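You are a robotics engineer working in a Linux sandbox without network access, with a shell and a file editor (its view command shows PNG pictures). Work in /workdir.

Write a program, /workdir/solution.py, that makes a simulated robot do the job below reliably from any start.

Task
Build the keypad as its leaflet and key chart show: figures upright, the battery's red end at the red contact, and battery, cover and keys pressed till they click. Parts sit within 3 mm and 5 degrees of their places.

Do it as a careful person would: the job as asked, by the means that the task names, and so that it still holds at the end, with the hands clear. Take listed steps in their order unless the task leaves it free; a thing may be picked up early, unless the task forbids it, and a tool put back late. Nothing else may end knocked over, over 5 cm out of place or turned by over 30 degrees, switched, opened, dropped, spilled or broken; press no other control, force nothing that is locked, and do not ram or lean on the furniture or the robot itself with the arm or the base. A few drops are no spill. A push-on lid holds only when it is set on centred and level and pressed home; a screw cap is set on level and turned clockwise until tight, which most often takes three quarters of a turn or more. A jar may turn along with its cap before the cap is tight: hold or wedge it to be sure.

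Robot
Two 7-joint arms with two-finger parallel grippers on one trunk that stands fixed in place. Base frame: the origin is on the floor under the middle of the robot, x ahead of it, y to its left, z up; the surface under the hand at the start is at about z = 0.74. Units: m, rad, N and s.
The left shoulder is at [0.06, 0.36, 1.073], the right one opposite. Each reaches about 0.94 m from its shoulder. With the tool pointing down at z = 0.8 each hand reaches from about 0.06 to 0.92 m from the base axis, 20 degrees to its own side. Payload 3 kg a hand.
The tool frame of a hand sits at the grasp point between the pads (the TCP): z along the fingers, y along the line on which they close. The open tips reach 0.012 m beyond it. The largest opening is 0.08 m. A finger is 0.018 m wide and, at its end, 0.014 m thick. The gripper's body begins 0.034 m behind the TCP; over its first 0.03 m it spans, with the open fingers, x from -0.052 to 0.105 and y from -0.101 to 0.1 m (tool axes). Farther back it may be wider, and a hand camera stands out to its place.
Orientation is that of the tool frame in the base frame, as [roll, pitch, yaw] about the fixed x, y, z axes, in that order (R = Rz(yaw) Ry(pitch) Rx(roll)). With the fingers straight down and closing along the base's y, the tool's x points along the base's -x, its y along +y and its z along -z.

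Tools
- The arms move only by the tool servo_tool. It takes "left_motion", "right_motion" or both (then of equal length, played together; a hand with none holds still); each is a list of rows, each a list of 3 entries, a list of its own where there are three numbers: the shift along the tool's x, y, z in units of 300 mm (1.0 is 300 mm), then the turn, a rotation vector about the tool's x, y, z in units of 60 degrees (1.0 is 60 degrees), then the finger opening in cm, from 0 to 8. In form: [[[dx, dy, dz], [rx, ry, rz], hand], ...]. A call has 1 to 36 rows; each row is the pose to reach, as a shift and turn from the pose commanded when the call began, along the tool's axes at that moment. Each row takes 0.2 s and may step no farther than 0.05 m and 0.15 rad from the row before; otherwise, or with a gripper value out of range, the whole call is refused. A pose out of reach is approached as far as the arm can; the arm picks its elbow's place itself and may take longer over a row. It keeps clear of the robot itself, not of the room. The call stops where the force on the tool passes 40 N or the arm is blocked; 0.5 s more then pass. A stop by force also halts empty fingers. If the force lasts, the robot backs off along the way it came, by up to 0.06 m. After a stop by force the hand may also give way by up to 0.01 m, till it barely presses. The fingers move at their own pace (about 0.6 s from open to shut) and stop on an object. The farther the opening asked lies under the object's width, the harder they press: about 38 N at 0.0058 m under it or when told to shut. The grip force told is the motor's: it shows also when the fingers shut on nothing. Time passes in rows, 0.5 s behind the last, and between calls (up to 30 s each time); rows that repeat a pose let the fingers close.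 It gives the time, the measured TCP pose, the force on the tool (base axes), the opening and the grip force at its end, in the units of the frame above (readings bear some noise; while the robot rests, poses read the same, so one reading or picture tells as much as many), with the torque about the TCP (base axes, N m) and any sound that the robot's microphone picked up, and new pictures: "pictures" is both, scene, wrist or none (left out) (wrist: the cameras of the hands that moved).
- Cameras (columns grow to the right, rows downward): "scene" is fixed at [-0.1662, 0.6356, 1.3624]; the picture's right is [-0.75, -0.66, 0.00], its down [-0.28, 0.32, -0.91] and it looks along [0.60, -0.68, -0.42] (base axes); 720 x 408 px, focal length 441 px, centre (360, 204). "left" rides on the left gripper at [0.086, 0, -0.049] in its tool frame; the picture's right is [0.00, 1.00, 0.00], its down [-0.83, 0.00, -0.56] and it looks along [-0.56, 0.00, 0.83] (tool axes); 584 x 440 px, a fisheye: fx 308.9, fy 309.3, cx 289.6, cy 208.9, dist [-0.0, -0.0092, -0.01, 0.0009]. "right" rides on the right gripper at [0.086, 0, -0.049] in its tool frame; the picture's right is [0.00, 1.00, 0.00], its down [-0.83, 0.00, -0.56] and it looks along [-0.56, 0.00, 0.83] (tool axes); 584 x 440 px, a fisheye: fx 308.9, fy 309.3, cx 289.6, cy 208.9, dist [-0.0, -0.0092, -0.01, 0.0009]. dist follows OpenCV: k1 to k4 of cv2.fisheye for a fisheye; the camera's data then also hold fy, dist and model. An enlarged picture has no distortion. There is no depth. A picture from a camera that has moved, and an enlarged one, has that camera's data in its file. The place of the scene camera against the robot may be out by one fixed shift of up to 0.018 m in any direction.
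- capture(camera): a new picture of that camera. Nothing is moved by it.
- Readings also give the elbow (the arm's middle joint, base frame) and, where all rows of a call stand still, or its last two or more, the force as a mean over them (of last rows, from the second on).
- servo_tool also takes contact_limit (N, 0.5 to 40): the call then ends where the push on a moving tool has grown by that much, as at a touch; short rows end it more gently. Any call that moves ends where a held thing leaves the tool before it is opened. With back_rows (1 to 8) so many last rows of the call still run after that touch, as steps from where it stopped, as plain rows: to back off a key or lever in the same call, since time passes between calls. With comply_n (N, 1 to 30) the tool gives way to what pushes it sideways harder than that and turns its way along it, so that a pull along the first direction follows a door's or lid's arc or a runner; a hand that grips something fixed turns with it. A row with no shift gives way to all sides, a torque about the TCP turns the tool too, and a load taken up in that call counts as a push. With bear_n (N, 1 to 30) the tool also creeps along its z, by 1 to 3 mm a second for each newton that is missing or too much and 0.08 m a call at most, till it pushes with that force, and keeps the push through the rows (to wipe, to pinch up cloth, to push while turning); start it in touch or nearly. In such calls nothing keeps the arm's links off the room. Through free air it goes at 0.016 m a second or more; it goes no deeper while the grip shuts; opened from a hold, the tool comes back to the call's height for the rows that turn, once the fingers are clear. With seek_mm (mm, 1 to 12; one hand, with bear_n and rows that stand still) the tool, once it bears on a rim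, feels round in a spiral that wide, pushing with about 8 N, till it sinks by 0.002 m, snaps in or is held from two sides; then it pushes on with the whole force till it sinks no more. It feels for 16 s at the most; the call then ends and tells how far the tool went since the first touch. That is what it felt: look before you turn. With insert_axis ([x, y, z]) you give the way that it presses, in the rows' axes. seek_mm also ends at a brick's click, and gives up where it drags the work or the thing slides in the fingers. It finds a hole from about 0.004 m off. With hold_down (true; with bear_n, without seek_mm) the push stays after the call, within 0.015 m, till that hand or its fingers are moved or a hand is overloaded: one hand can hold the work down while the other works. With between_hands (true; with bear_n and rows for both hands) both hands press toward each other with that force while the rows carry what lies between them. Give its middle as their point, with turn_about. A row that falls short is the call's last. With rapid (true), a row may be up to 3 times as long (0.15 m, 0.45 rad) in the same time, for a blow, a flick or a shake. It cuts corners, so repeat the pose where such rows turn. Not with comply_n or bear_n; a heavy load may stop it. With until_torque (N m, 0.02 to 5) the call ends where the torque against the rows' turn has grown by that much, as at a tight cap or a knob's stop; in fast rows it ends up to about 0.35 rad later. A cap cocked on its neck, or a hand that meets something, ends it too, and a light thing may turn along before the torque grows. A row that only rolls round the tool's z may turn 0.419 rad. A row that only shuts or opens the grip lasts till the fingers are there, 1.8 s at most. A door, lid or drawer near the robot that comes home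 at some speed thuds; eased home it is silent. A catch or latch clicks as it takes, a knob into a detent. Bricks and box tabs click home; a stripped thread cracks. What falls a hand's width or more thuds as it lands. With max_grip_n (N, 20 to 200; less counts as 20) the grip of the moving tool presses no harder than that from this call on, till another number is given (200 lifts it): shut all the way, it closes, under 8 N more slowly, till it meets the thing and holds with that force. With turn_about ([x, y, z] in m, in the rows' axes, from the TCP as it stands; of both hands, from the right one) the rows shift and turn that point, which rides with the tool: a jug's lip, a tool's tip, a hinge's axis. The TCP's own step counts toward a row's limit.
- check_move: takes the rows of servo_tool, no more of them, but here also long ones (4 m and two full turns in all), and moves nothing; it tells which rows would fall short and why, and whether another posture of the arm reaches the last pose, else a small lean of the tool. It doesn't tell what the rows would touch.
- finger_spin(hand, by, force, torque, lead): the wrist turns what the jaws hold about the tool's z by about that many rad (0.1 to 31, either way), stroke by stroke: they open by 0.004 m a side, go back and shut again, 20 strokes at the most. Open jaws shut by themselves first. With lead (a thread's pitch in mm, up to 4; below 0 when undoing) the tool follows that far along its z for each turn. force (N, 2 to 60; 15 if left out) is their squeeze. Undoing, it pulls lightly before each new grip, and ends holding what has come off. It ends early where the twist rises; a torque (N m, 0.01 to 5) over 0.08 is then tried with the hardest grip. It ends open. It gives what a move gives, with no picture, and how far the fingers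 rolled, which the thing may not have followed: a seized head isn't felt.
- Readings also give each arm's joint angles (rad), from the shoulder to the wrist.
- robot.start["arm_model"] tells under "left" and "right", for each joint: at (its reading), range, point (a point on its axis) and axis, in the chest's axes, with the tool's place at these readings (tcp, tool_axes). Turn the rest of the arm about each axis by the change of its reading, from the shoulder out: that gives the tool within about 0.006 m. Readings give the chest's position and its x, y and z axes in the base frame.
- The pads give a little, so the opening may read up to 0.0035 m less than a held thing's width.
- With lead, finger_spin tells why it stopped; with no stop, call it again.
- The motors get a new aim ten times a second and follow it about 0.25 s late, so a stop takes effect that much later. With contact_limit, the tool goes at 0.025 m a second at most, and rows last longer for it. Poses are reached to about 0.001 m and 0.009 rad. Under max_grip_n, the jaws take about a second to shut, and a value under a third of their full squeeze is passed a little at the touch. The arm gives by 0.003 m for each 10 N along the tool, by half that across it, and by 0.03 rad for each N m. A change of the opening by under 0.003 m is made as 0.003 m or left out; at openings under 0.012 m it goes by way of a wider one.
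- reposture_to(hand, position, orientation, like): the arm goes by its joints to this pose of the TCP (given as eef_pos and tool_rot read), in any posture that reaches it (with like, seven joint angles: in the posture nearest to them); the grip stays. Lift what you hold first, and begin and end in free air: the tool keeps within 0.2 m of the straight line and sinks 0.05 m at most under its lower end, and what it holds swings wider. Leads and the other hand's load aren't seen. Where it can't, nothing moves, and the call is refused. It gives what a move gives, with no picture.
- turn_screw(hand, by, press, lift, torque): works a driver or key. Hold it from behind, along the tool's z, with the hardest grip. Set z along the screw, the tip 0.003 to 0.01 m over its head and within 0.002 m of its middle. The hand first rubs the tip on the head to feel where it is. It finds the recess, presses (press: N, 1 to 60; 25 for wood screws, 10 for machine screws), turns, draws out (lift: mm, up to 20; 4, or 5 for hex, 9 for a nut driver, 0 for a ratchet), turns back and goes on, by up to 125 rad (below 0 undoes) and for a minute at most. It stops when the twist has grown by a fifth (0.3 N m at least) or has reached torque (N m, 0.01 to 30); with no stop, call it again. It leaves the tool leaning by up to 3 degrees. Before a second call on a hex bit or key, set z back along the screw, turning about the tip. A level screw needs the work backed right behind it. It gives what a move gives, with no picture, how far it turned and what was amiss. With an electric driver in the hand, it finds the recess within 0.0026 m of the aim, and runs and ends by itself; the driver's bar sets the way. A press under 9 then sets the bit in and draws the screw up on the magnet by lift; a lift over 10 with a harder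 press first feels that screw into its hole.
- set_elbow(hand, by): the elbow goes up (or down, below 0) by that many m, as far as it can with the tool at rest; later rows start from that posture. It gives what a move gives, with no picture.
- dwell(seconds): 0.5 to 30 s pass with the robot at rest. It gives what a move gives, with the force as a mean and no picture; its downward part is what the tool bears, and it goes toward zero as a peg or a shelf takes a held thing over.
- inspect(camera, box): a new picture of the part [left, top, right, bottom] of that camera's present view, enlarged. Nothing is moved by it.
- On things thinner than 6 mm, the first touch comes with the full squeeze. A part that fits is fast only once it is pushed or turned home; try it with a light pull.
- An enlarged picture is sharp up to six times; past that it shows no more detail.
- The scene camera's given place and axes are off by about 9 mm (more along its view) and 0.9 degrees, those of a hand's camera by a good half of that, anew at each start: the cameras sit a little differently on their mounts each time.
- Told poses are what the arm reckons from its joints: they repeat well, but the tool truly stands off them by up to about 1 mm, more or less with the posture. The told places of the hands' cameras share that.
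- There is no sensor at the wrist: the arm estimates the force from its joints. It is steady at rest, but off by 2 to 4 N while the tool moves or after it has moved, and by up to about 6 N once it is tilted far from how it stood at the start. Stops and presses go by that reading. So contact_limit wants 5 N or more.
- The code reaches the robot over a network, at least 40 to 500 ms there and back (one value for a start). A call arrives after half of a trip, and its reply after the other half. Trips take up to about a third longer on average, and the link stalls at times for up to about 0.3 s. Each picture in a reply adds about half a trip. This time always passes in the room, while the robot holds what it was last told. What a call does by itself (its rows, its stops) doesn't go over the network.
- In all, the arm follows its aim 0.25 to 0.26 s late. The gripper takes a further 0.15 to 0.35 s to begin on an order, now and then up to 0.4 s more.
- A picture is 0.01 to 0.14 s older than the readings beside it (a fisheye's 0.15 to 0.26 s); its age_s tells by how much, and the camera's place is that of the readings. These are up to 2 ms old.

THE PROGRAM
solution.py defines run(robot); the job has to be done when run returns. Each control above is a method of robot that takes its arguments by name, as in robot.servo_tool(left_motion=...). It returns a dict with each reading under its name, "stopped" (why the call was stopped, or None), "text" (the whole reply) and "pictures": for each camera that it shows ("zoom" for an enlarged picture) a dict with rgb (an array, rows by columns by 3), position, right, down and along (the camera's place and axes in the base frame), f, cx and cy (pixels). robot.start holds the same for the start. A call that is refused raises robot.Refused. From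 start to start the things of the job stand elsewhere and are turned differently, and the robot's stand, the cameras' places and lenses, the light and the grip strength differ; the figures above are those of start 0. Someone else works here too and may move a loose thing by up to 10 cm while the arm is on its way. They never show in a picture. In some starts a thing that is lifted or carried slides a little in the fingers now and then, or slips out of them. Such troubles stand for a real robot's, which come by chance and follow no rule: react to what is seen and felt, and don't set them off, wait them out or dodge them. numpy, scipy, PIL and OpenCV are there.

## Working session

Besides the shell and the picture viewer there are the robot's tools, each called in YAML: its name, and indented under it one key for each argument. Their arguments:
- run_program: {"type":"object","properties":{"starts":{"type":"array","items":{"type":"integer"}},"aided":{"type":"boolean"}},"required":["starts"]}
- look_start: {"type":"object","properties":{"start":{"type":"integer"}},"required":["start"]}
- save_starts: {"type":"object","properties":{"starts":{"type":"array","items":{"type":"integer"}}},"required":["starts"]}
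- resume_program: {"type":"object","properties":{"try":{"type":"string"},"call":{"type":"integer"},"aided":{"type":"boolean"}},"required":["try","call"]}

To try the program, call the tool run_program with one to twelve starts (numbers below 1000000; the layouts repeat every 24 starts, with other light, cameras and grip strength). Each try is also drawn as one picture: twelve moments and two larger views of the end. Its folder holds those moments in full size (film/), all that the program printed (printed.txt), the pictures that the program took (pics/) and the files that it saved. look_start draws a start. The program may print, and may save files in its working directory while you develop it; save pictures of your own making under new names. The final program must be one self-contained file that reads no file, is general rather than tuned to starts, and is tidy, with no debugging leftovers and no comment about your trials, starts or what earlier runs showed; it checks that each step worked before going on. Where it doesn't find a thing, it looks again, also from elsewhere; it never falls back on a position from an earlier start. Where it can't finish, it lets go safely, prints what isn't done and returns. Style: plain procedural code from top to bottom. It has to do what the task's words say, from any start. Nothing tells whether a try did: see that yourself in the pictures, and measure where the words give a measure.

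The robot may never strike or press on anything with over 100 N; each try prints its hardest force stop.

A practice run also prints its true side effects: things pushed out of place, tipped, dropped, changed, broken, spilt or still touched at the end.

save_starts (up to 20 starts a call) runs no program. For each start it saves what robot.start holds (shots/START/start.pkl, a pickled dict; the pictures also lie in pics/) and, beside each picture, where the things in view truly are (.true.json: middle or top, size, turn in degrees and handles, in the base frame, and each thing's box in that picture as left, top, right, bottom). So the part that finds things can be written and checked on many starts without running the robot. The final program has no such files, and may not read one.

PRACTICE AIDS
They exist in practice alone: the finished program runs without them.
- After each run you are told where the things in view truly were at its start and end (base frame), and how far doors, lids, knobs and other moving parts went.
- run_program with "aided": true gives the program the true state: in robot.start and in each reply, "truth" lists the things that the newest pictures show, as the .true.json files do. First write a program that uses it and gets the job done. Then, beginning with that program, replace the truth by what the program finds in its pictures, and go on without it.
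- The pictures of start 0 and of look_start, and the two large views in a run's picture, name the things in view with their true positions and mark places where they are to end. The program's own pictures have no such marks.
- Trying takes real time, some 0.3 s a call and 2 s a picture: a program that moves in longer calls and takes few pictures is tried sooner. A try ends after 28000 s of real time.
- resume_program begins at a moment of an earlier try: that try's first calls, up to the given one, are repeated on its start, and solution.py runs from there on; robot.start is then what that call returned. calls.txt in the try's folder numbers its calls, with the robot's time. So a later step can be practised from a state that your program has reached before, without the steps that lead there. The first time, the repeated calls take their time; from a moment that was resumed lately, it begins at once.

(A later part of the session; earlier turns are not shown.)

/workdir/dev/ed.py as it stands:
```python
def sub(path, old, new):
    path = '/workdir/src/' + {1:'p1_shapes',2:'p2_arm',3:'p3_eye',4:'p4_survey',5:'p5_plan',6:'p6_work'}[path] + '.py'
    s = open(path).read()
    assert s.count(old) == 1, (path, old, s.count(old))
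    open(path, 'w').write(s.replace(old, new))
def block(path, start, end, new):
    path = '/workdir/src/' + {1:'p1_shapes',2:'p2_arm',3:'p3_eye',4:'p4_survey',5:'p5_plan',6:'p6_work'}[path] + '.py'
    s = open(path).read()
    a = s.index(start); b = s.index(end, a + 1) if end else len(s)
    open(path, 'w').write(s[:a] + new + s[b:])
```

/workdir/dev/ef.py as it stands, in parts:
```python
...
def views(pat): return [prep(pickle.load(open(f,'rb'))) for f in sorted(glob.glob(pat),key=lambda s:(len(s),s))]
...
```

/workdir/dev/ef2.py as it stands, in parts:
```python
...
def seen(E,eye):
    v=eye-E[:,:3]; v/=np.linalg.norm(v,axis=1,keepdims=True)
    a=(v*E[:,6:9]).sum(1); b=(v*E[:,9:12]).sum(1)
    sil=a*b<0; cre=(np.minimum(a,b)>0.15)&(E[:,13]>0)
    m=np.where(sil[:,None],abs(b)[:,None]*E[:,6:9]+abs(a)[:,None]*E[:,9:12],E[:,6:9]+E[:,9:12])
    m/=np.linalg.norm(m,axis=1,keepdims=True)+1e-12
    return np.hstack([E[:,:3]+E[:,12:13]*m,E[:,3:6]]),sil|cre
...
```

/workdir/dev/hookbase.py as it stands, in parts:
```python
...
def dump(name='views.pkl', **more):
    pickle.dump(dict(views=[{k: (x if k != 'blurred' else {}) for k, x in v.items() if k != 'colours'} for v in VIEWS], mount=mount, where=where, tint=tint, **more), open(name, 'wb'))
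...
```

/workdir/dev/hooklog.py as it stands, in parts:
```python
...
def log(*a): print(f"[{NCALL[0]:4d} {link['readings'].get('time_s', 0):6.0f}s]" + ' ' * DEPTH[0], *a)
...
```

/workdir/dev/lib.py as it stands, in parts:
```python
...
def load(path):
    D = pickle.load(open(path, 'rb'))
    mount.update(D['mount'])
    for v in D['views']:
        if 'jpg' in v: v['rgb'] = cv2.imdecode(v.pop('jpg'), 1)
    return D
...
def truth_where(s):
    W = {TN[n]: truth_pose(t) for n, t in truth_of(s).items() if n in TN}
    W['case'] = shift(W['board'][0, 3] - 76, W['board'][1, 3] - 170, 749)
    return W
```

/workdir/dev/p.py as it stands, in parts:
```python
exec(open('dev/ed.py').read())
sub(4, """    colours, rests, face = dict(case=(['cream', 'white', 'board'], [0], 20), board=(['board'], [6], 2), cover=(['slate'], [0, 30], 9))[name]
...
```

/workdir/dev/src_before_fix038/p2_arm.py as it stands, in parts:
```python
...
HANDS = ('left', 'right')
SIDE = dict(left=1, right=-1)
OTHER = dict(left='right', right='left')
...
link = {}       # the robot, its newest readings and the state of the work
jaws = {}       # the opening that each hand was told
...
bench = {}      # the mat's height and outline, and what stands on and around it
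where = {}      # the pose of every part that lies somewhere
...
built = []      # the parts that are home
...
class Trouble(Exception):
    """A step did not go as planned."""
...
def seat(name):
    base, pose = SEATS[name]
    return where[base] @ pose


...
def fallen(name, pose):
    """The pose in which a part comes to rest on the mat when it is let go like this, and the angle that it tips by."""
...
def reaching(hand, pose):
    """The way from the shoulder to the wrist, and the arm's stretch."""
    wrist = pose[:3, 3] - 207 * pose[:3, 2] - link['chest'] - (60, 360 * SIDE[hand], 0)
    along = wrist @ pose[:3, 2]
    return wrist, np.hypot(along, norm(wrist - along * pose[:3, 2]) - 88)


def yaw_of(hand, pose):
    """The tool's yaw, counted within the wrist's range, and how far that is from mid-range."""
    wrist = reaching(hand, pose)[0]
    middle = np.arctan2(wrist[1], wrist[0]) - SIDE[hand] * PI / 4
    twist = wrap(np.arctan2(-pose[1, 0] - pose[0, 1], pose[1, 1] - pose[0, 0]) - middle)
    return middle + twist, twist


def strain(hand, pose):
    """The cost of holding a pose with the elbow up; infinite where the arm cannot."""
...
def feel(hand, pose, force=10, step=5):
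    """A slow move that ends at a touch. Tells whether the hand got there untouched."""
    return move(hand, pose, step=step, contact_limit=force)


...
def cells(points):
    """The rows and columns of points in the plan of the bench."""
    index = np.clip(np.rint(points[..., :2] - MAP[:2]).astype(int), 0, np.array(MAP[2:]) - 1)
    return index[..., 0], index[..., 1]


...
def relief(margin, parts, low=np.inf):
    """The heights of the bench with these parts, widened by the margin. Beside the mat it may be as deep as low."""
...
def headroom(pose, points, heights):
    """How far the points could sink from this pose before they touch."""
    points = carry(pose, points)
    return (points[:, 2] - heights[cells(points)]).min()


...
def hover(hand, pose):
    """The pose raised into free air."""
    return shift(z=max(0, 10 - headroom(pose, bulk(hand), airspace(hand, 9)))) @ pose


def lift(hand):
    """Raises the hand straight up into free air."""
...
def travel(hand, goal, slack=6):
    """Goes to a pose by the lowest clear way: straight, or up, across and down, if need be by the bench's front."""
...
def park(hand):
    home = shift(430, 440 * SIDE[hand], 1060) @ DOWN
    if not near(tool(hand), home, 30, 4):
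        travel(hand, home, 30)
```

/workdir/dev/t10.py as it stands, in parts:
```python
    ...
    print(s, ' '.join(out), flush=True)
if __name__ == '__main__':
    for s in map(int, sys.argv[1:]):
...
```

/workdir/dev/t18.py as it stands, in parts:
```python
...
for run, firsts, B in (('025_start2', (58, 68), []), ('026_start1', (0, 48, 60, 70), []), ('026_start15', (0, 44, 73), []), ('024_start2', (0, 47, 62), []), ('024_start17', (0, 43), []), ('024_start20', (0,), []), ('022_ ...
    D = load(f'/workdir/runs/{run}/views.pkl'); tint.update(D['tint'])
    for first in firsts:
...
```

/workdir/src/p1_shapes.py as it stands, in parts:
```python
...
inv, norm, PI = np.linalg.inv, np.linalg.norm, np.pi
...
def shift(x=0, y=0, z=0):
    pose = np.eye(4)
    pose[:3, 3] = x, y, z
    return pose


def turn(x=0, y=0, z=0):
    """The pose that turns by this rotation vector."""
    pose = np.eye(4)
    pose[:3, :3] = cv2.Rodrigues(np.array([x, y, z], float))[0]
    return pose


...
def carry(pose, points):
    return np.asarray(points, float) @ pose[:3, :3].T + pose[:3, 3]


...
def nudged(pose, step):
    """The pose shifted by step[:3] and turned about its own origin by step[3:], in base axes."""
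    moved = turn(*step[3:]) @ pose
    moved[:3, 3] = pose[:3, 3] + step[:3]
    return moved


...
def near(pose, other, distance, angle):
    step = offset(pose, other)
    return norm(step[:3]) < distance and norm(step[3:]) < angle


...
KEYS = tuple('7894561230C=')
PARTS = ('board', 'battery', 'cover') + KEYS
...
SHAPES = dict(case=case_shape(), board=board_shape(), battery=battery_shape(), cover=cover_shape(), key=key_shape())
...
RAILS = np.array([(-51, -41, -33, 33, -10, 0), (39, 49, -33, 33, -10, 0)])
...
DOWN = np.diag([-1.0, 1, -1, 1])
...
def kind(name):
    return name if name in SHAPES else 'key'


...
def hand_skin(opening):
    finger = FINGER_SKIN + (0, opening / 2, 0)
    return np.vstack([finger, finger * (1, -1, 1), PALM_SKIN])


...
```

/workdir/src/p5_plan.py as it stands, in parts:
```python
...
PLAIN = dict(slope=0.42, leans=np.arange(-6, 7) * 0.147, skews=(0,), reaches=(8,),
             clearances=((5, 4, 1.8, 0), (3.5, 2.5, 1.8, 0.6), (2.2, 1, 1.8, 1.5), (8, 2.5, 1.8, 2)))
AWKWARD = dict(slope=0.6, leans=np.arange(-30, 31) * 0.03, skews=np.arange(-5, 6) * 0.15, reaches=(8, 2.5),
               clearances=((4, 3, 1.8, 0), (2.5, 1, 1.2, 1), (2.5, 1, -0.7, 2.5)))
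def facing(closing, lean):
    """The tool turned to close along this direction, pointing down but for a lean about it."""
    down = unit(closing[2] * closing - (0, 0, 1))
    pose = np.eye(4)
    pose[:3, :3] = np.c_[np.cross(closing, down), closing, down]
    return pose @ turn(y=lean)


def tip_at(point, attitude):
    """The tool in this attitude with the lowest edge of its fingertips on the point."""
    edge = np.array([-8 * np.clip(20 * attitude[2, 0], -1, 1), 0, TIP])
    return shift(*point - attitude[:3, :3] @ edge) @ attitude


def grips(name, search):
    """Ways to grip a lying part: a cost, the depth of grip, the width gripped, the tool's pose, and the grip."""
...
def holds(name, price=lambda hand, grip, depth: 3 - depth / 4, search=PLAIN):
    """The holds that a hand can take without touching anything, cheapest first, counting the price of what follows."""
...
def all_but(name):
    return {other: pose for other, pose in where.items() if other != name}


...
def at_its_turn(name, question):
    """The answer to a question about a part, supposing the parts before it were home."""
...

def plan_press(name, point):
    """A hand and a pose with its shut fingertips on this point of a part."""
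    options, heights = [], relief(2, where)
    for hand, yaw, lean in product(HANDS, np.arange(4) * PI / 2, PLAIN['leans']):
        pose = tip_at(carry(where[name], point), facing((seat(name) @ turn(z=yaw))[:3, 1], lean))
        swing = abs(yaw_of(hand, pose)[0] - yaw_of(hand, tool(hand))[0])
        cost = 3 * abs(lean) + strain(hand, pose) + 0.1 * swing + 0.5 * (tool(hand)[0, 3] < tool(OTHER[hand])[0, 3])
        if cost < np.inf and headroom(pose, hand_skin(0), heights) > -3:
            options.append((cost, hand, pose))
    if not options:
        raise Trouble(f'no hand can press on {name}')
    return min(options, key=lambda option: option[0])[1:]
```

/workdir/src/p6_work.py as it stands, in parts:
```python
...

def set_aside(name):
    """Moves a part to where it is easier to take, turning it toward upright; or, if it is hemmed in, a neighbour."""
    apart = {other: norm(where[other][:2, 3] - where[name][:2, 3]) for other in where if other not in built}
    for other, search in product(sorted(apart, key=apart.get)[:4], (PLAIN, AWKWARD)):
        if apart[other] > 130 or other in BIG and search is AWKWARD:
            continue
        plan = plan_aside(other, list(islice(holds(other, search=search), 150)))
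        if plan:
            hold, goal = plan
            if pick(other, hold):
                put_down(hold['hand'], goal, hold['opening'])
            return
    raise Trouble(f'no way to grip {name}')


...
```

View /workdir/dev/m.png

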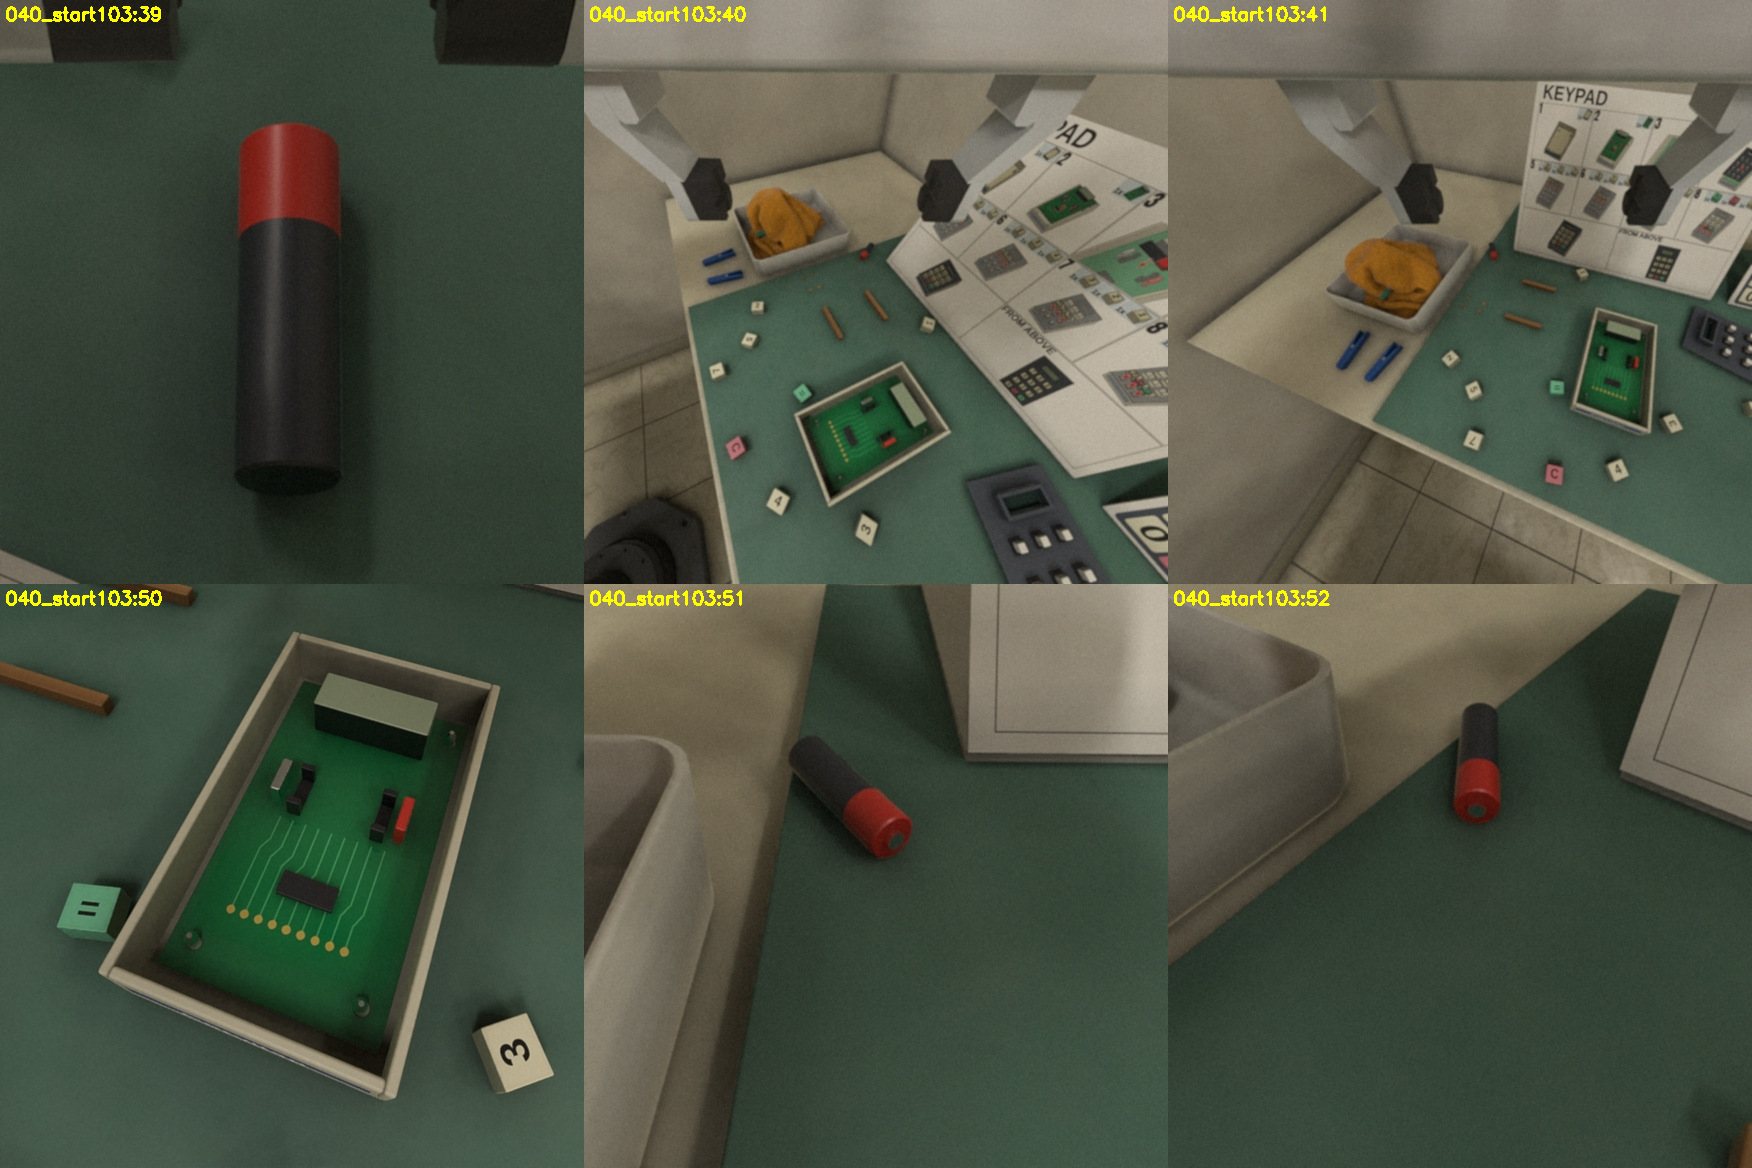

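```bash
cd /workdir; cat > dev/t38.py <<'EOF'
exec(open('/workdir/dev/lib.py').read())
np.set_printoptions(precision=2, suppress=True, linewidth=200)
link['chest'] = np.array([0, 0, 1073.]); link['troubles'] = 0
tool = lambda hand: shift(430 + 100 * (hand == 'left'), 440 * SIDE[hand], 1060) @ DOWN
D = load('/workdir/runs/040_start103/views.pkl'); bench.update(D['bench'])
v = D['views'][53]; where.update(v['where']); built[:] = v['built']; name = 'battery'
print(where[name][:3, 3], bench['level'])
for y in range(300, 440, 10): print(y, [round(float(max(0, bench['clutter'][x - 300, y + 750] - bench['level']))) for x in range(860, 990, 6)])
H = relief(1, where, low=749)
for search in (PLAIN, AWKWARD):
    rows = []
    for (cost, depth, width, pose, grip), hand in product(grips(name, search), HANDS):
        st = reaching(hand, pose)[1]
        if st < 760:
            pts = carry(pose, hand_skin(width + 5)); d = pts[:, 2] - H[cells(pts)]; k = d.argmin()
            rows.append((st, hand, round(np.arccos(-pose[2, 2]), 2), round(yaw_of(hand, pose)[1], 2), strain(hand, pose), depth, round(width), round(d[k], 1), pts[k].round(), hand_skin(width + 5)[k].round()))
    rows.sort(key=lambda r: r[0]); print(len(rows)); [print(round(r[0]), *r[1:]) for r in rows[:4]]
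    ok = [r for r in rows if r[7] > 1.2]; print('free:'); [print(round(r[0]), *r[1:]) for r in ok[:6]]
    ok = sorted([r for r in rows if r[4] < np.inf], key=lambda r: -r[7]); print('reachable:'); [print(round(r[0]), *r[1:]) for r in ok[:8]]
img = np.clip((bench['clutter'] - bench['level']) * 2, 0, 255).astype(np.uint8)[::-1, ::-1]
cv2.imwrite('/workdir/dev/m.png', img)
EOF
python3 dev/t38.py
```

```text
[920.39 355.52 756.65] 749.881960265531
300 [0, 0, 0, 0, 0, 0, 0, 0, 0, 0, 0, 0, 0, 0, 6, 17, 28, 39, 50, 60, 71, 82]
310 [0, 0, 0, 0, 0, 0, 0, 0, 0, 0, 0, 0, 0, 0, 6, 17, 28, 39, 50, 60, 71, 82]
320 [0, 0, 0, 0, 0, 0, 0, 0, 0, 0, 0, 0, 0, 0, 6, 17, 28, 39, 50, 60, 71, 82]
330 [0, 0, 0, 0, 0, 0, 0, 0, 0, 0, 0, 0, 0, 0, 6, 17, 28, 39, 50, 60, 71, 82]
340 [0, 0, 0, 0, 0, 0, 0, 0, 0, 0, 0, 0, 0, 0, 6, 17, 28, 39, 50, 60, 71, 82]
350 [0, 0, 0, 0, 0, 0, 0, 0, 0, 0, 0, 0, 0, 0, 6, 17, 28, 39, 50, 60, 71, 82]
360 [0, 0, 0, 0, 0, 0, 0, 0, 0, 0, 0, 0, 0, 0, 6, 17, 28, 39, 50, 60, 71, 82]
370 [0, 0, 0, 0, 0, 0, 0, 0, 0, 0, 0, 0, 0, 0, 6, 17, 28, 39, 50, 60, 71, 82]
380 [0, 0, 0, 0, 0, 0, 0, 0, 0, 0, 0, 0, 0, 0, 6, 17, 28, 39, 50, 60, 71, 82]
390 [42, 42, 42, 42, 42, 42, 42, 42, 42, 42, 42, 42, 42, 42, 42, 42, 42, 42, 50, 60, 71, 82]
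400 [46, 46, 46, 46, 46, 46, 46, 46, 46, 46, 46, 46, 46, 46, 46, 46, 46, 46, 50, 60, 71, 82]
410 [54, 54, 54, 54, 54, 54, 54, 54, 54, 54, 54, 54, 54, 54, 54, 54, 54, 54, 54, 60, 71, 82]
420 [62, 62, 62, 62, 62, 62, 62, 62, 62, 62, 62, 62, 62, 62, 62, 62, 62, 62, 62, 62, 71, 82]
430 [70, 70, 70, 70, 70, 70, 70, 70, 70, 70, 70, 70, 70, 70, 70, 70, 70, 70, 70, 70, 71, 82]
134
682 left 0.88 -1.62 1.037215390360125 10 14 -28.7 [818. 411. 777.] [ -17. -103.  -34.]
682 left 0.88 1.52 1.037215390360125 10 14 -31.6 [819. 269. 718.] [112. -15. -57.]
682 left 0.88 -1.62 1.03871303874273 11.5 14 -30.2 [818. 411. 776.] [ -17. -103.  -34.]
682 left 0.88 1.52 1.03871303874273 11.5 14 -33.1 [819. 269. 717.] [112. -15. -57.]
free:
reachable:
708 left 0.44 -1.68 0.3357115460489524 10 14 -17.0 [827. 417. 793.] [ -14. -103.  -34.]
708 left 0.44 1.46 0.3357115460489524 10 14 -17.0 [827. 417. 793.] [ 14. 103. -34.]
709 left 0.44 -1.68 0.34337454196422357 11.5 14 -18.5 [827. 417. 792.] [ -14. -103.  -34.]
709 left 0.44 1.46 0.34337454196422357 11.5 14 -18.5 [827. 417. 792.] [ 14. 103. -34.]
696 left 0.59 -1.66 0.02108627863742072 10 14 -19.4 [824. 415. 789.] [ -14. -103.  -34.]
696 left 0.59 1.48 0.02108627863742072 10 14 -19.4 [824. 415. 789.] [ 14. 103. -34.]
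696 left 0.59 -1.66 0.02992638397116707 11.5 14 -20.9 [824. 415. 788.] [ -14. -103.  -34.]
696 left 0.59 1.48 0.02992638397116707 11.5 14 -20.9 [824. 415. 788.] [ 14. 103. -34.]
10594
670 left 0.87 -2.16 0.8602781484972892 10 25 -53.8 [850. 443. 778.] [ -17. -103.  -34.]
670 left 0.87 0.98 0.8237766918350546 10 25 -53.8 [850. 443. 778.] [ 17. 103. -34.]
670 left 0.87 -2.54 1.2082468975365122 10 33 -63.4 [881. 456. 778.] [ -17. -103.  -34.]
670 left 0.87 0.61 0.8045737520260433 10 33 -63.4 [881. 456. 778.] [ 17. 103. -34.]
free:
reachable:
708 left 0.51 -1.51 0.3189826720334622 10 17 -6.2 [816. 403. 793.] [ -11. -103.  -34.]
708 left 0.51 1.63 0.3189826720334622 10 17 -6.2 [816. 403. 793.] [ 11. 103. -34.]
703 left 0.57 -1.5 0.2053150524196667 10 17 -6.3 [816. 403. 793.] [  -8. -103.  -34.]
703 left 0.57 1.65 0.2053150524196667 10 17 -6.3 [816. 403. 793.] [  8. 103. -34.]
710 left 0.48 -1.51 0.3809388128374877 10 17 -6.5 [834. 419. 806.] [  14. -103.  -34.]
710 left 0.48 1.63 0.3809388128374877 10 17 -6.5 [834. 419. 806.] [-14. 103. -34.]
705 left 0.54 -1.5 0.26044366904743016 10 17 -6.7 [812. 399. 789.] [ -17. -103.  -34.]
705 left 0.54 1.64 0.26044366904743016 10 17 -6.7 [812. 399. 789.] [ 17. 103. -34.]
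```

View /workdir/dev/m.png

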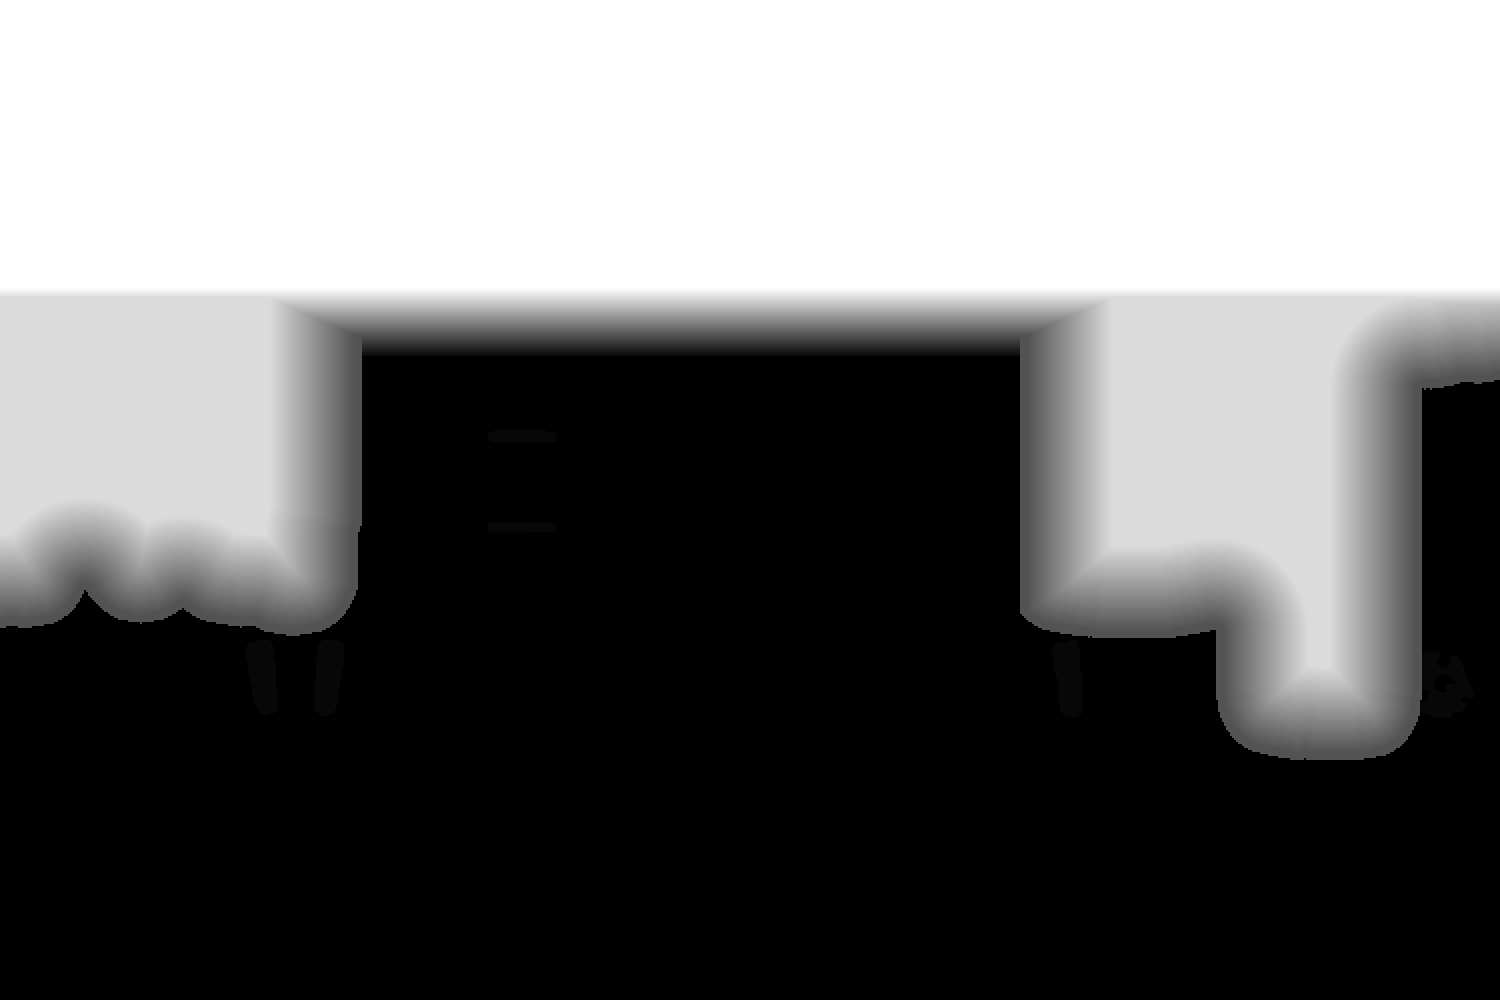

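```bash
cd /workdir; cat > dev/t39.py <<'EOF'
import re, glob, numpy as np
n = 0; seen = set()
for f in sorted(glob.glob('/workdir/runs/0*/log.txt')):
    L = open(f).read().splitlines(); n += 1
    for i, l in enumerate(L):
        m = re.search(r'!! (?:the fingers did not shut on (\S+)|(\S+) does not lie as it did|the fingers met something on their way to (\S+)|the (\S+) is not where)', l)
        if not m: continue
        name = next(g for g in m.groups() if g)
        def pos(l):
            m = re.search(r'(?:look_again \(\w+, %s\) None |examine_key \(.*\) \(%s, |examine_%s \(.*\) |locate_big \(%s\) None )<\[(.*?)\]' % ((re.escape(name),) * 4), l)
            return np.array(m.group(1).split(), float) if m else None
        a = next((p for p in map(pos, L[i::-1]) if p is not None), None); b = next((p for p in map(pos, L[i:]) if p is not None), None)
        key = f.split('/')[-2].split('_')[1], name
        if a is not None and b is not None and np.linalg.norm(a - b) > 5 and key not in seen:
            seen.add(key); print(f.split('/')[-2], name, a.round(), b.round(), round(np.linalg.norm((a - b)[:2])), 'r', round(np.hypot(*a[:2])), round(np.hypot(*b[:2])))
print(n, len({f.split('_start')[1] for f in glob.glob('/workdir/runs/0*/log.txt')}))
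EOF
python3 dev/t39.py
```

```text
021_start0 = [596. 205. 756.] [625. 157. 756.] 57 r 630 645
024_start2 board [668.  51. 749.] [655.  30. 748.] 24 r 670 655
024_start20 board [668.  50. 749.] [654.  45. 757.] 16 r 670 655
027_start15 battery [696. 266. 755.] [696. 339. 755.] 73 r 745 774
031_start32 battery [579. 172. 756.] [604.  80. 756.] 95 r 604 610
032_start40 7 [633. 296. 757.] [664. 244. 757.] 60 r 699 707
032_start43 8 [610. 248. 757.] [569. 173. 757.] 86 r 659 595
033_start50 5 [ 704. -131.  801.] [ 714. -132.  799.] 10 r 716 726
036_start58 battery [908. 133. 756.] [888. 193. 757.] 64 r 918 909
036_start68 7 [752. -62. 756.] [835. -41. 756.] 85 r 754 836
037_start65 battery [687. 290. 756.] [621. 337. 756.] 81 r 745 707
037_start66 cover [758.  -6. 777.] [771.  -5. 778.] 13 r 758 771
038_start72 board [817. 225. 758.] [604.  12. 764.] 300 r 847 605
038_start74 8 [ 895. -131.  757.] [ 866. -197.  757.] 72 r 904 888
038_start75 battery [826. 354. 756.] [880. 264. 755.] 105 r 898 919
038_start84 3 [890. -62. 756.] [913.  25. 756.] 90 r 892 913
039_start72 7 [609. 130. 756.] [682. 145. 757.] 74 r 623 697
039_start73 5 [673. 263. 756.] [617. 195. 756.] 88 r 722 647
039_start92 = [811. 160. 757.] [881. 119. 756.] 81 r 827 889
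040_start103 battery [900. 299. 757.] [920. 356. 757.] 60 r 948 987
040_start104 7 [632. 239. 757.] [588. 159. 757.] 91 r 676 610
040_start105 7 [919. 260. 757.] [893. 348. 758.] 92 r 955 959
81 60
```

```bash
cd /workdir; cat > dev/t40.py <<'EOF'
# Monte Carlo: parts moved by the other worker; is there a grip?
exec(open('/workdir/dev/lib.py').read())
np.set_printoptions(precision=2, suppress=True, linewidth=200)
link.update(chest=np.array([0, 0, 1073.1]), troubles=0)
TOOL = {h: shift(430, 440 * SIDE[h], 1060) @ DOWN for h in HANDS}
tool = lambda h: TOOL[h]; opening = lambda h: 80
def bench_of(s):
    path = f'/workdir/dev/bench{s}.pkl'
    if not glob.glob(path):
        runs = [r for r in sorted(glob.glob('/workdir/runs/0[34]*_start*/views.pkl')) if int(r.split('_start')[1].split('/')[0]) % 24 == s]
        pickle.dump(pickle.load(open(runs[-1], 'rb'))['bench'] if runs else None, open(path, 'wb'))
    return pickle.load(open(path, 'rb'))
def cases(s, count):
    B = bench_of(s)
    if B is None: return
    rng = np.random.default_rng(s); W = truth_where(s); bench.update(B); dz = bench['level'] - 749
    W = {n: shift(z=dz + 0.4 * (n in KEYS)) @ p for n, p in W.items()}; bench['rests'] = [(W['board'], RAILS)]
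    done = 0
    while done < count:
        name = 'battery' if rng.random() < 0.3 else KEYS[rng.integers(12)]
        where.clear(); where.update(W); built[:] = ['case']
        early = name in KEYS and not at_its_turn(name, lambda n: next(holds(n), None))
        for n in PARTS[:2 if early else PARTS.index(name)]: where[n] = seat(n); built.append(n)
        for k in range(50):
            a = rng.uniform(0, 2 * PI); d = rng.uniform(55, 100)
            P = nudged(fallen(name, W[name])[0], np.r_[d * np.cos(a), d * np.sin(a), 0, 0, 0, rng.uniform(-0.5, 0.5)])
            H = relief(10, all_but(name)); pm, bm = bench['mat']
            if 565 < P[0, 3] < 921 and (abs(carry(inv(pm), P[:3, 3])[:2]) < bm[0, 1:4:2] - 8).all() and headroom(P, SHAPES[kind(name)]['skin'], H) > -4.5: break
        else: continue
        where[name] = P; done += 1
        yield name
if __name__ == '__main__':
    out = []; total = 0
    for s in map(int, sys.argv[2:]):
        for name in cases(s, 40):
            total += 1
            if next(holds(name), None) or next(holds(name, search=AWKWARD), None): continue
            st = min(reaching(h, pose)[1] for (c, d, w, pose, g), h in product(list(grips(name, AWKWARD))[::3], HANDS))
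            keep = dict(where)
            for o in list(where):
                if o != name and o not in built: del where[o]
            alone = bool(next(holds(name, search=AWKWARD), None)); where.update(keep)
            print(s, name, where[name][:3, 3].round(), 'case', where['case'][:2, 3].round(), 'least stretch', round(st), 'neighbours' if alone else '', 'cover on' if 'cover' in built else '', flush=True)
            if not alone: out.append((s, name, dict(where), list(built), bench['rests']))
    print(total, len(out)); pickle.dump(out, open(f'/workdir/dev/stuck{sys.argv[1]}.pkl', 'wb'))
EOF
python3 - <<'EOF'
import sys; sys.argv=['x']
exec(open('/workdir/dev/t40.py').read().replace("__name__ == '__main__'", "False"))
print([s for s in range(24) if bench_of(s) is None])
EOF
(timeout 560 python3 dev/t40.py a 0 1 2 3 4 5 6 7 8 9 10 11 > /tmp/a.txt 2>&1 & timeout 560 python3 dev/t40.py b 12 13 14 15 16 17 18 19 20 21 22 23 > /tmp/b.txt 2>&1; wait); cat /tmp/a.txt /tmp/b.txt
```

```text
[]
0 1 [915.  76. 756.] case [740.  55.] least stretch 717  
2 8 [916. -72. 757.] case [ 740. -145.] least stretch 719  
2 8 [914. -59. 757.] case [ 740. -145.] least stretch 721  
3 = [904.  47. 756.] case [740.  55.] least stretch 716  
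3 8 [896. -34. 756.] case [740.  55.] least stretch 714  cover on
5 6 [ 917. -346.  756.] case [740. -45.] least stretch 676  cover on
10 battery [906.  44. 756.] case [740.  55.] least stretch 721  
10 battery [891.  42. 756.] case [740.  55.] least stretch 708  
11 8 [893. -14. 756.] case [740.  55.] least stretch 718  
480 9
12 3 [875.   2. 758.] case [740.   5.] least stretch 706  
18 3 [912.   7. 756.] case [740.  55.] least stretch 737  
19 7 [904. 404. 756.] case [740. 105.] least stretch 665  
20 battery [915. -62. 757.] case [ 740. -145.] least stretch 715  
20 battery [908.   3. 757.] case [ 740. -145.] least stretch 731  
20 battery [907. -20. 757.] case [ 740. -145.] least stretch 718  
20 battery [916. -55. 757.] case [ 740. -145.] least stretch 719  
21 battery [879. 295. 756.] case [740.   5.] least stretch 632  
21 = [909.  47. 756.] case [740.   5.] least stretch 721  cover on
480 9
```

```bash
cd /workdir; cat > /tmp/e.py <<'EOF'
exec(open('dev/ed.py').read())
sub(5, '''def plan_press(name, point):''', '''def plan_drag(name):
    """An open hand's pose with one fingertip on top of a part, and a clear way to draw it toward the bench's middle."""
    points, heights = carry(where[name], SHAPES[kind(name)]['skin']), relief(3, all_but(name))
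    top, spread, options = np.r_[points[:, :2].mean(axis=0), points[:, 2].max()], hand_skin(80), []
    ways = [length * turn(z=yaw)[:3, 0] for length in (15, 30, 45) for yaw in np.arange(24) * PI / 12]
    ways = [way for way in ways if all(headroom(shift(*way * k / 4), points, heights) > -5 for k in (1, 2, 3, 4))]
    for hand, yaw, lean, side in product(HANDS, np.arange(36) * PI / 18, np.arange(-13, 14) * 0.08, (-47, 47)):
        pose = tip_at(top, facing(turn(z=yaw)[:3, 1], lean)) @ shift(y=side)
        cost = strain(hand, pose) + abs(lean)
        if cost < np.inf and headroom(pose, spread, heights) > 3:
            options += [(cost + norm((top + way)[:2] - (500, 200 * SIDE[hand])) / 15, hand, pose, way) for way in ways]
    for _, hand, pose, way in sorted(options, key=lambda option: option[0]):
        path = [shift(*way * k / 4) @ pose for k in (4, 3, 2, 1)]
        if strain(hand, path[0]) < np.inf and all(headroom(step, spread, heights) > 3 for step in path):
            return hand, pose, way
    raise Trouble(f'no way to get at {name}')


def plan_press(name, point):''')
sub(6, '''def set_aside(name):''', '''def drag(name):
    """Draws a part that cannot be gripped a little way into the open, under a fingertip."""
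    hand, pose, way = plan_drag(name)
    jaws[hand] = 80
    park(OTHER[hand])
    travel(hand, hover(hand, pose))
    if not feel(hand, shift(z=-8) @ pose, 6, step=3) and near(tool(hand), pose, 5, 0.05):
        feel(hand, shift(*way - (0, 0, 0.5)) @ tool(hand), 20, step=3)
    lift(hand)
    link['unsure'] = True


def set_aside(name):''')
sub(6, "    raise Trouble(f'no way to grip {name}')\n", "    drag(name)\n")
EOF
python3 /tmp/e.py; cat > dev/t41.py <<'EOF'
import sys
exec(open('/workdir/dev/t40.py').read().replace("__name__ == '__main__'", "False"))
C = pickle.load(open('/workdir/dev/stucka.pkl', 'rb')) + pickle.load(open('/workdir/dev/stuckb.pkl', 'rb'))
C = [(bench_of(s), s, *c) for s, *c in C]
for run, n, name in (('040_start103', 53, 'battery'), ('038_start84', 55, '3')):
    D = pickle.load(open(f'/workdir/runs/{run}/views.pkl', 'rb')); v = D['views'][n]
    C.append((D['bench'], run, name, v['where'], v['built'], [(D['bench']['rests'][0][0], RAILS)])); del D
for B, s, name, W, b, rests in C[int(sys.argv[1])::2]:
    bench.update(B); bench['rests'] = rests; where.clear(); where.update(W); built[:] = b; out = [f'{s} {name} {where[name][:2, 3].round()}']
    for k in range(4):
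        t = time.time()
        try: hand, pose, way = plan_drag(name)
        except Trouble: out.append('NO PLAN'); break
        out.append(f'{hand[0]} lean {np.arccos(-pose[2,2]):.2f} st {reaching(hand, pose)[1]:.0f} tw {yaw_of(hand, pose)[1]:.1f} way {way[:2].round()} {time.time() - t:.0f}s')
        where[name] = shift(*way) @ where[name]
        if next(holds(name), None) or next(holds(name, search=AWKWARD), None): out.append('OK'); break
    print(' | '.join(out), flush=True)
EOF
(python3 dev/t41.py 0 > /tmp/a.txt 2>&1 & python3 dev/t41.py 1 > /tmp/b.txt 2>&1; wait); cat /tmp/a.txt /tmp/b.txt
```

```text
0 1 [915.  76.] | l lean 0.72 st 712 tw -2.0 way [-39.  22.] 0s | OK
2 8 [914. -59.] | r lean 0.72 st 716 tw 2.0 way [ -0. -45.] 0s | OK
3 8 [896. -34.] | r lean 0.72 st 708 tw 1.6 way [-39. -22.] 0s | OK
10 battery [906.  44.] | NO PLAN
11 8 [893. -14.] | r lean 0.72 st 710 tw 1.7 way [-43. -12.] 0s | OK
18 3 [912.   7.] | NO PLAN
20 battery [915. -62.] | NO PLAN
20 battery [907. -20.] | r lean 0.88 st 716 tw 2.0 way [-30.   0.] 0s | OK
21 battery [879. 295.] | l lean 0.00 st 693 tw 2.3 way [-43. -12.] 0s | OK
040_start103 battery [920. 356.] | NO PLAN
2 8 [916. -72.] | r lean 0.80 st 715 tw 2.5 way [-45.   0.] 0s | OK
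3 = [904.  47.] | l lean 0.64 st 716 tw -2.0 way [ 0. 45.] 0s | OK
5 6 [ 917. -346.] | NO PLAN
10 battery [891.  42.] | l lean 0.56 st 710 tw -1.8 way [-39.  22.] 0s | OK
12 3 [875.   2.] | l lean 0.56 st 711 tw -1.7 way [-22.  39.] 0s | OK
19 7 [904. 404.] | l lean 0.08 st 716 tw 2.3 way [-39. -22.] 0s | OK
20 battery [908.   3.] | l lean 1.04 st 715 tw -1.7 way [-15.  26.] 0s | OK
20 battery [916. -55.] | r lean 0.80 st 714 tw 1.6 way [-21.  21.] 0s | r lean 0.72 st 714 tw 2.5 way [-39. -22.] 0s | OK
21 = [909.  47.] | l lean 0.72 st 713 tw -1.8 way [-43.  12.] 0s | OK
038_start84 3 [913.  25.] | NO PLAN
```

```bash
cd /workdir; cat > dev/t42.py <<'EOF'
import sys
exec(open('/workdir/dev/t41.py').read().split('for B, s, name')[0])
for B, s, name, W, b, rests in C:
    bench.update(B); bench['rests'] = rests; where.clear(); where.update(W); built[:] = b
    try: plan_drag(name); continue
    except Trouble: pass
    print(s, name, where[name][:2, 3].round())
    points, heights = carry(where[name], SHAPES[kind(name)]['skin']), relief(3, all_but(name))
    top, spread, rows = np.r_[points[:, :2].mean(axis=0), points[:, 2].max()], hand_skin(80), []
    ways = [length * turn(z=yaw)[:3, 0] for length in (15, 30, 45) for yaw in np.arange(24) * PI / 12]
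    print(' ways', sum(all(headroom(shift(*way * k / 4), points, heights) > -5 for k in (1, 2, 3, 4)) for way in ways))
    for hand, yaw, lean, side in product(HANDS, np.arange(36) * PI / 18, np.arange(-13, 14) * 0.08, (-47, 47)):
        pose = tip_at(top, facing(turn(z=yaw)[:3, 1], lean)) @ shift(y=side)
        st = reaching(hand, pose)[1]
        if st < 740:
            pts = carry(pose, spread); d = pts[:, 2] - heights[cells(pts)]; k = d.argmin()
            rows.append((round(st), hand, round(lean, 2), round(yaw_of(hand, pose)[1], 2), round(strain(hand, pose), 1), round(d[k], 1), pts[k].round(), spread[k].round()))
    rows.sort(key=lambda r: r[0]); [print('  ', *r) for r in rows[:1]]
    [print('   free', *r) for r in [r for r in rows if r[5] > 3][:3]]
    [print('   reach', *r) for r in sorted([r for r in rows if r[4] < np.inf], key=lambda r: -r[5])[:3]]
EOF
python3 dev/t42.py
```

```text
5 6 [ 917. -346.]
 ways 28
   656 right -1.04 0.01 2.1 -97.2 [ 811. -394.  709.] [112. -15. -57.]
   reach 716 right -0.24 -0.11 0.5 -6.1 [ 938. -402.  807.] [  17. -103.  -34.]
   reach 714 right 0.48 2.08 0.5 -7.3 [ 879. -396.  801.] [-17. 103. -34.]
   reach 714 right -0.48 -1.06 0.5 -7.3 [ 879. -396.  801.] [  17. -103.  -34.]
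10 battery [906.  44.]
 ways 56
   699 left -1.04 1.39 1.6 -74.6 [790.  56. 709.] [112. -15. -57.]
   free 719 left 0.72 -2.2 inf 7.2 [829.  92. 793.] [-52.  13. -65.]
   free 719 left 0.64 -2.0 inf 9.2 [828. 107. 795.] [-52. -16. -59.]
   free 724 left 0.56 -2.89 inf 3.3 [827.  66. 789.] [-52.   0. -45.]
   reach 714 left 0.72 -1.99 0.6 0.7 [828. 107. 786.] [-52. -16. -56.]
   reach 716 left 0.8 -2.2 0.8 -1.6 [829.  92. 784.] [-52.  13. -62.]
   reach 711 left 0.72 -1.79 0.5 -7.9 [825.  94. 778.] [-52. -16. -45.]
18 3 [912.   7.]
 ways 56
   718 left -1.04 1.43 inf -73.8 [795.  26. 709.] [112.  -8. -57.]
   free 725 right 0.96 1.7 inf 3.4 [875. -94. 774.] [-10.  59.  -9.]
   free 727 right 0.88 1.71 inf 5.0 [896. -81. 763.] [-9. 43. 12.]
   free 728 right 0.96 1.91 inf 6.5 [829.  63. 791.] [ -33. -103.  -72.]
20 battery [915. -62.]
 ways 45
   702 right -1.04 -0.17 1.6 -76.6 [ 819. -128.  709.] [112. -15. -57.]
   free 716 right 0.88 2.52 inf 3.2 [868.  18. 763.] [ -9. -46.  12.]
   free 716 right 0.96 2.53 inf 3.2 [868.  18. 763.] [ -9. -46.  12.]
   free 716 right 0.72 2.73 inf 3.3 [859.   4. 763.] [ -9. -40.  12.]
   reach 714 right 0.88 1.38 0.5 0.6 [ 827. -132.  786.] [-17.  58. -34.]
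   reach 713 right 0.8 2.01 0.8 0.4 [829. -93. 786.] [-52. -16. -65.]
   reach 714 right 0.72 1.81 0.5 -1.8 [ 829. -111.  784.] [-52.  16. -53.]
040_start103 battery [920. 356.]
 ways 10
   659 left -1.04 1.39 2.0 -70.0 [869. 443. 763.] [ 9. 54. 12.]
   reach 707 left -0.56 1.05 0.3 -4.2 [879. 405. 798.] [ 17. 103. -34.]
   reach 707 left 0.56 -2.09 0.3 -4.2 [879. 405. 798.] [ -17. -103.  -34.]
   reach 710 left -0.32 0.28 0.4 -5.5 [928. 416. 805.] [ 17. 103. -34.]
038_start84 3 [913.  25.]
 ways 56
   711 left -1.04 1.41 1.7 -76.0 [792.  59. 709.] [112.   8. -57.]
   free 726 left 0.88 -2.17 inf 8.0 [829. -17. 793.] [-33. 103. -64.]
   free 726 left 0.72 -1.97 inf 7.8 [829.  56. 793.] [-52.  16. -65.]
   free 727 left 0.8 -2.18 inf 14.0 [913.  32. 763.] [-9. 40. 12.]
   reach 716 left 0.88 -1.75 1.0 -15.1 [829.  57. 770.] [-52.   1. -51.]
   reach 713 left 0.96 -1.74 1.3 -21.2 [829.  57. 764.] [-52.   1. -51.]
   reach 715 left 0.96 -1.53 1.1 -24.5 [824.  57. 761.] [-52. -13. -45.]
```

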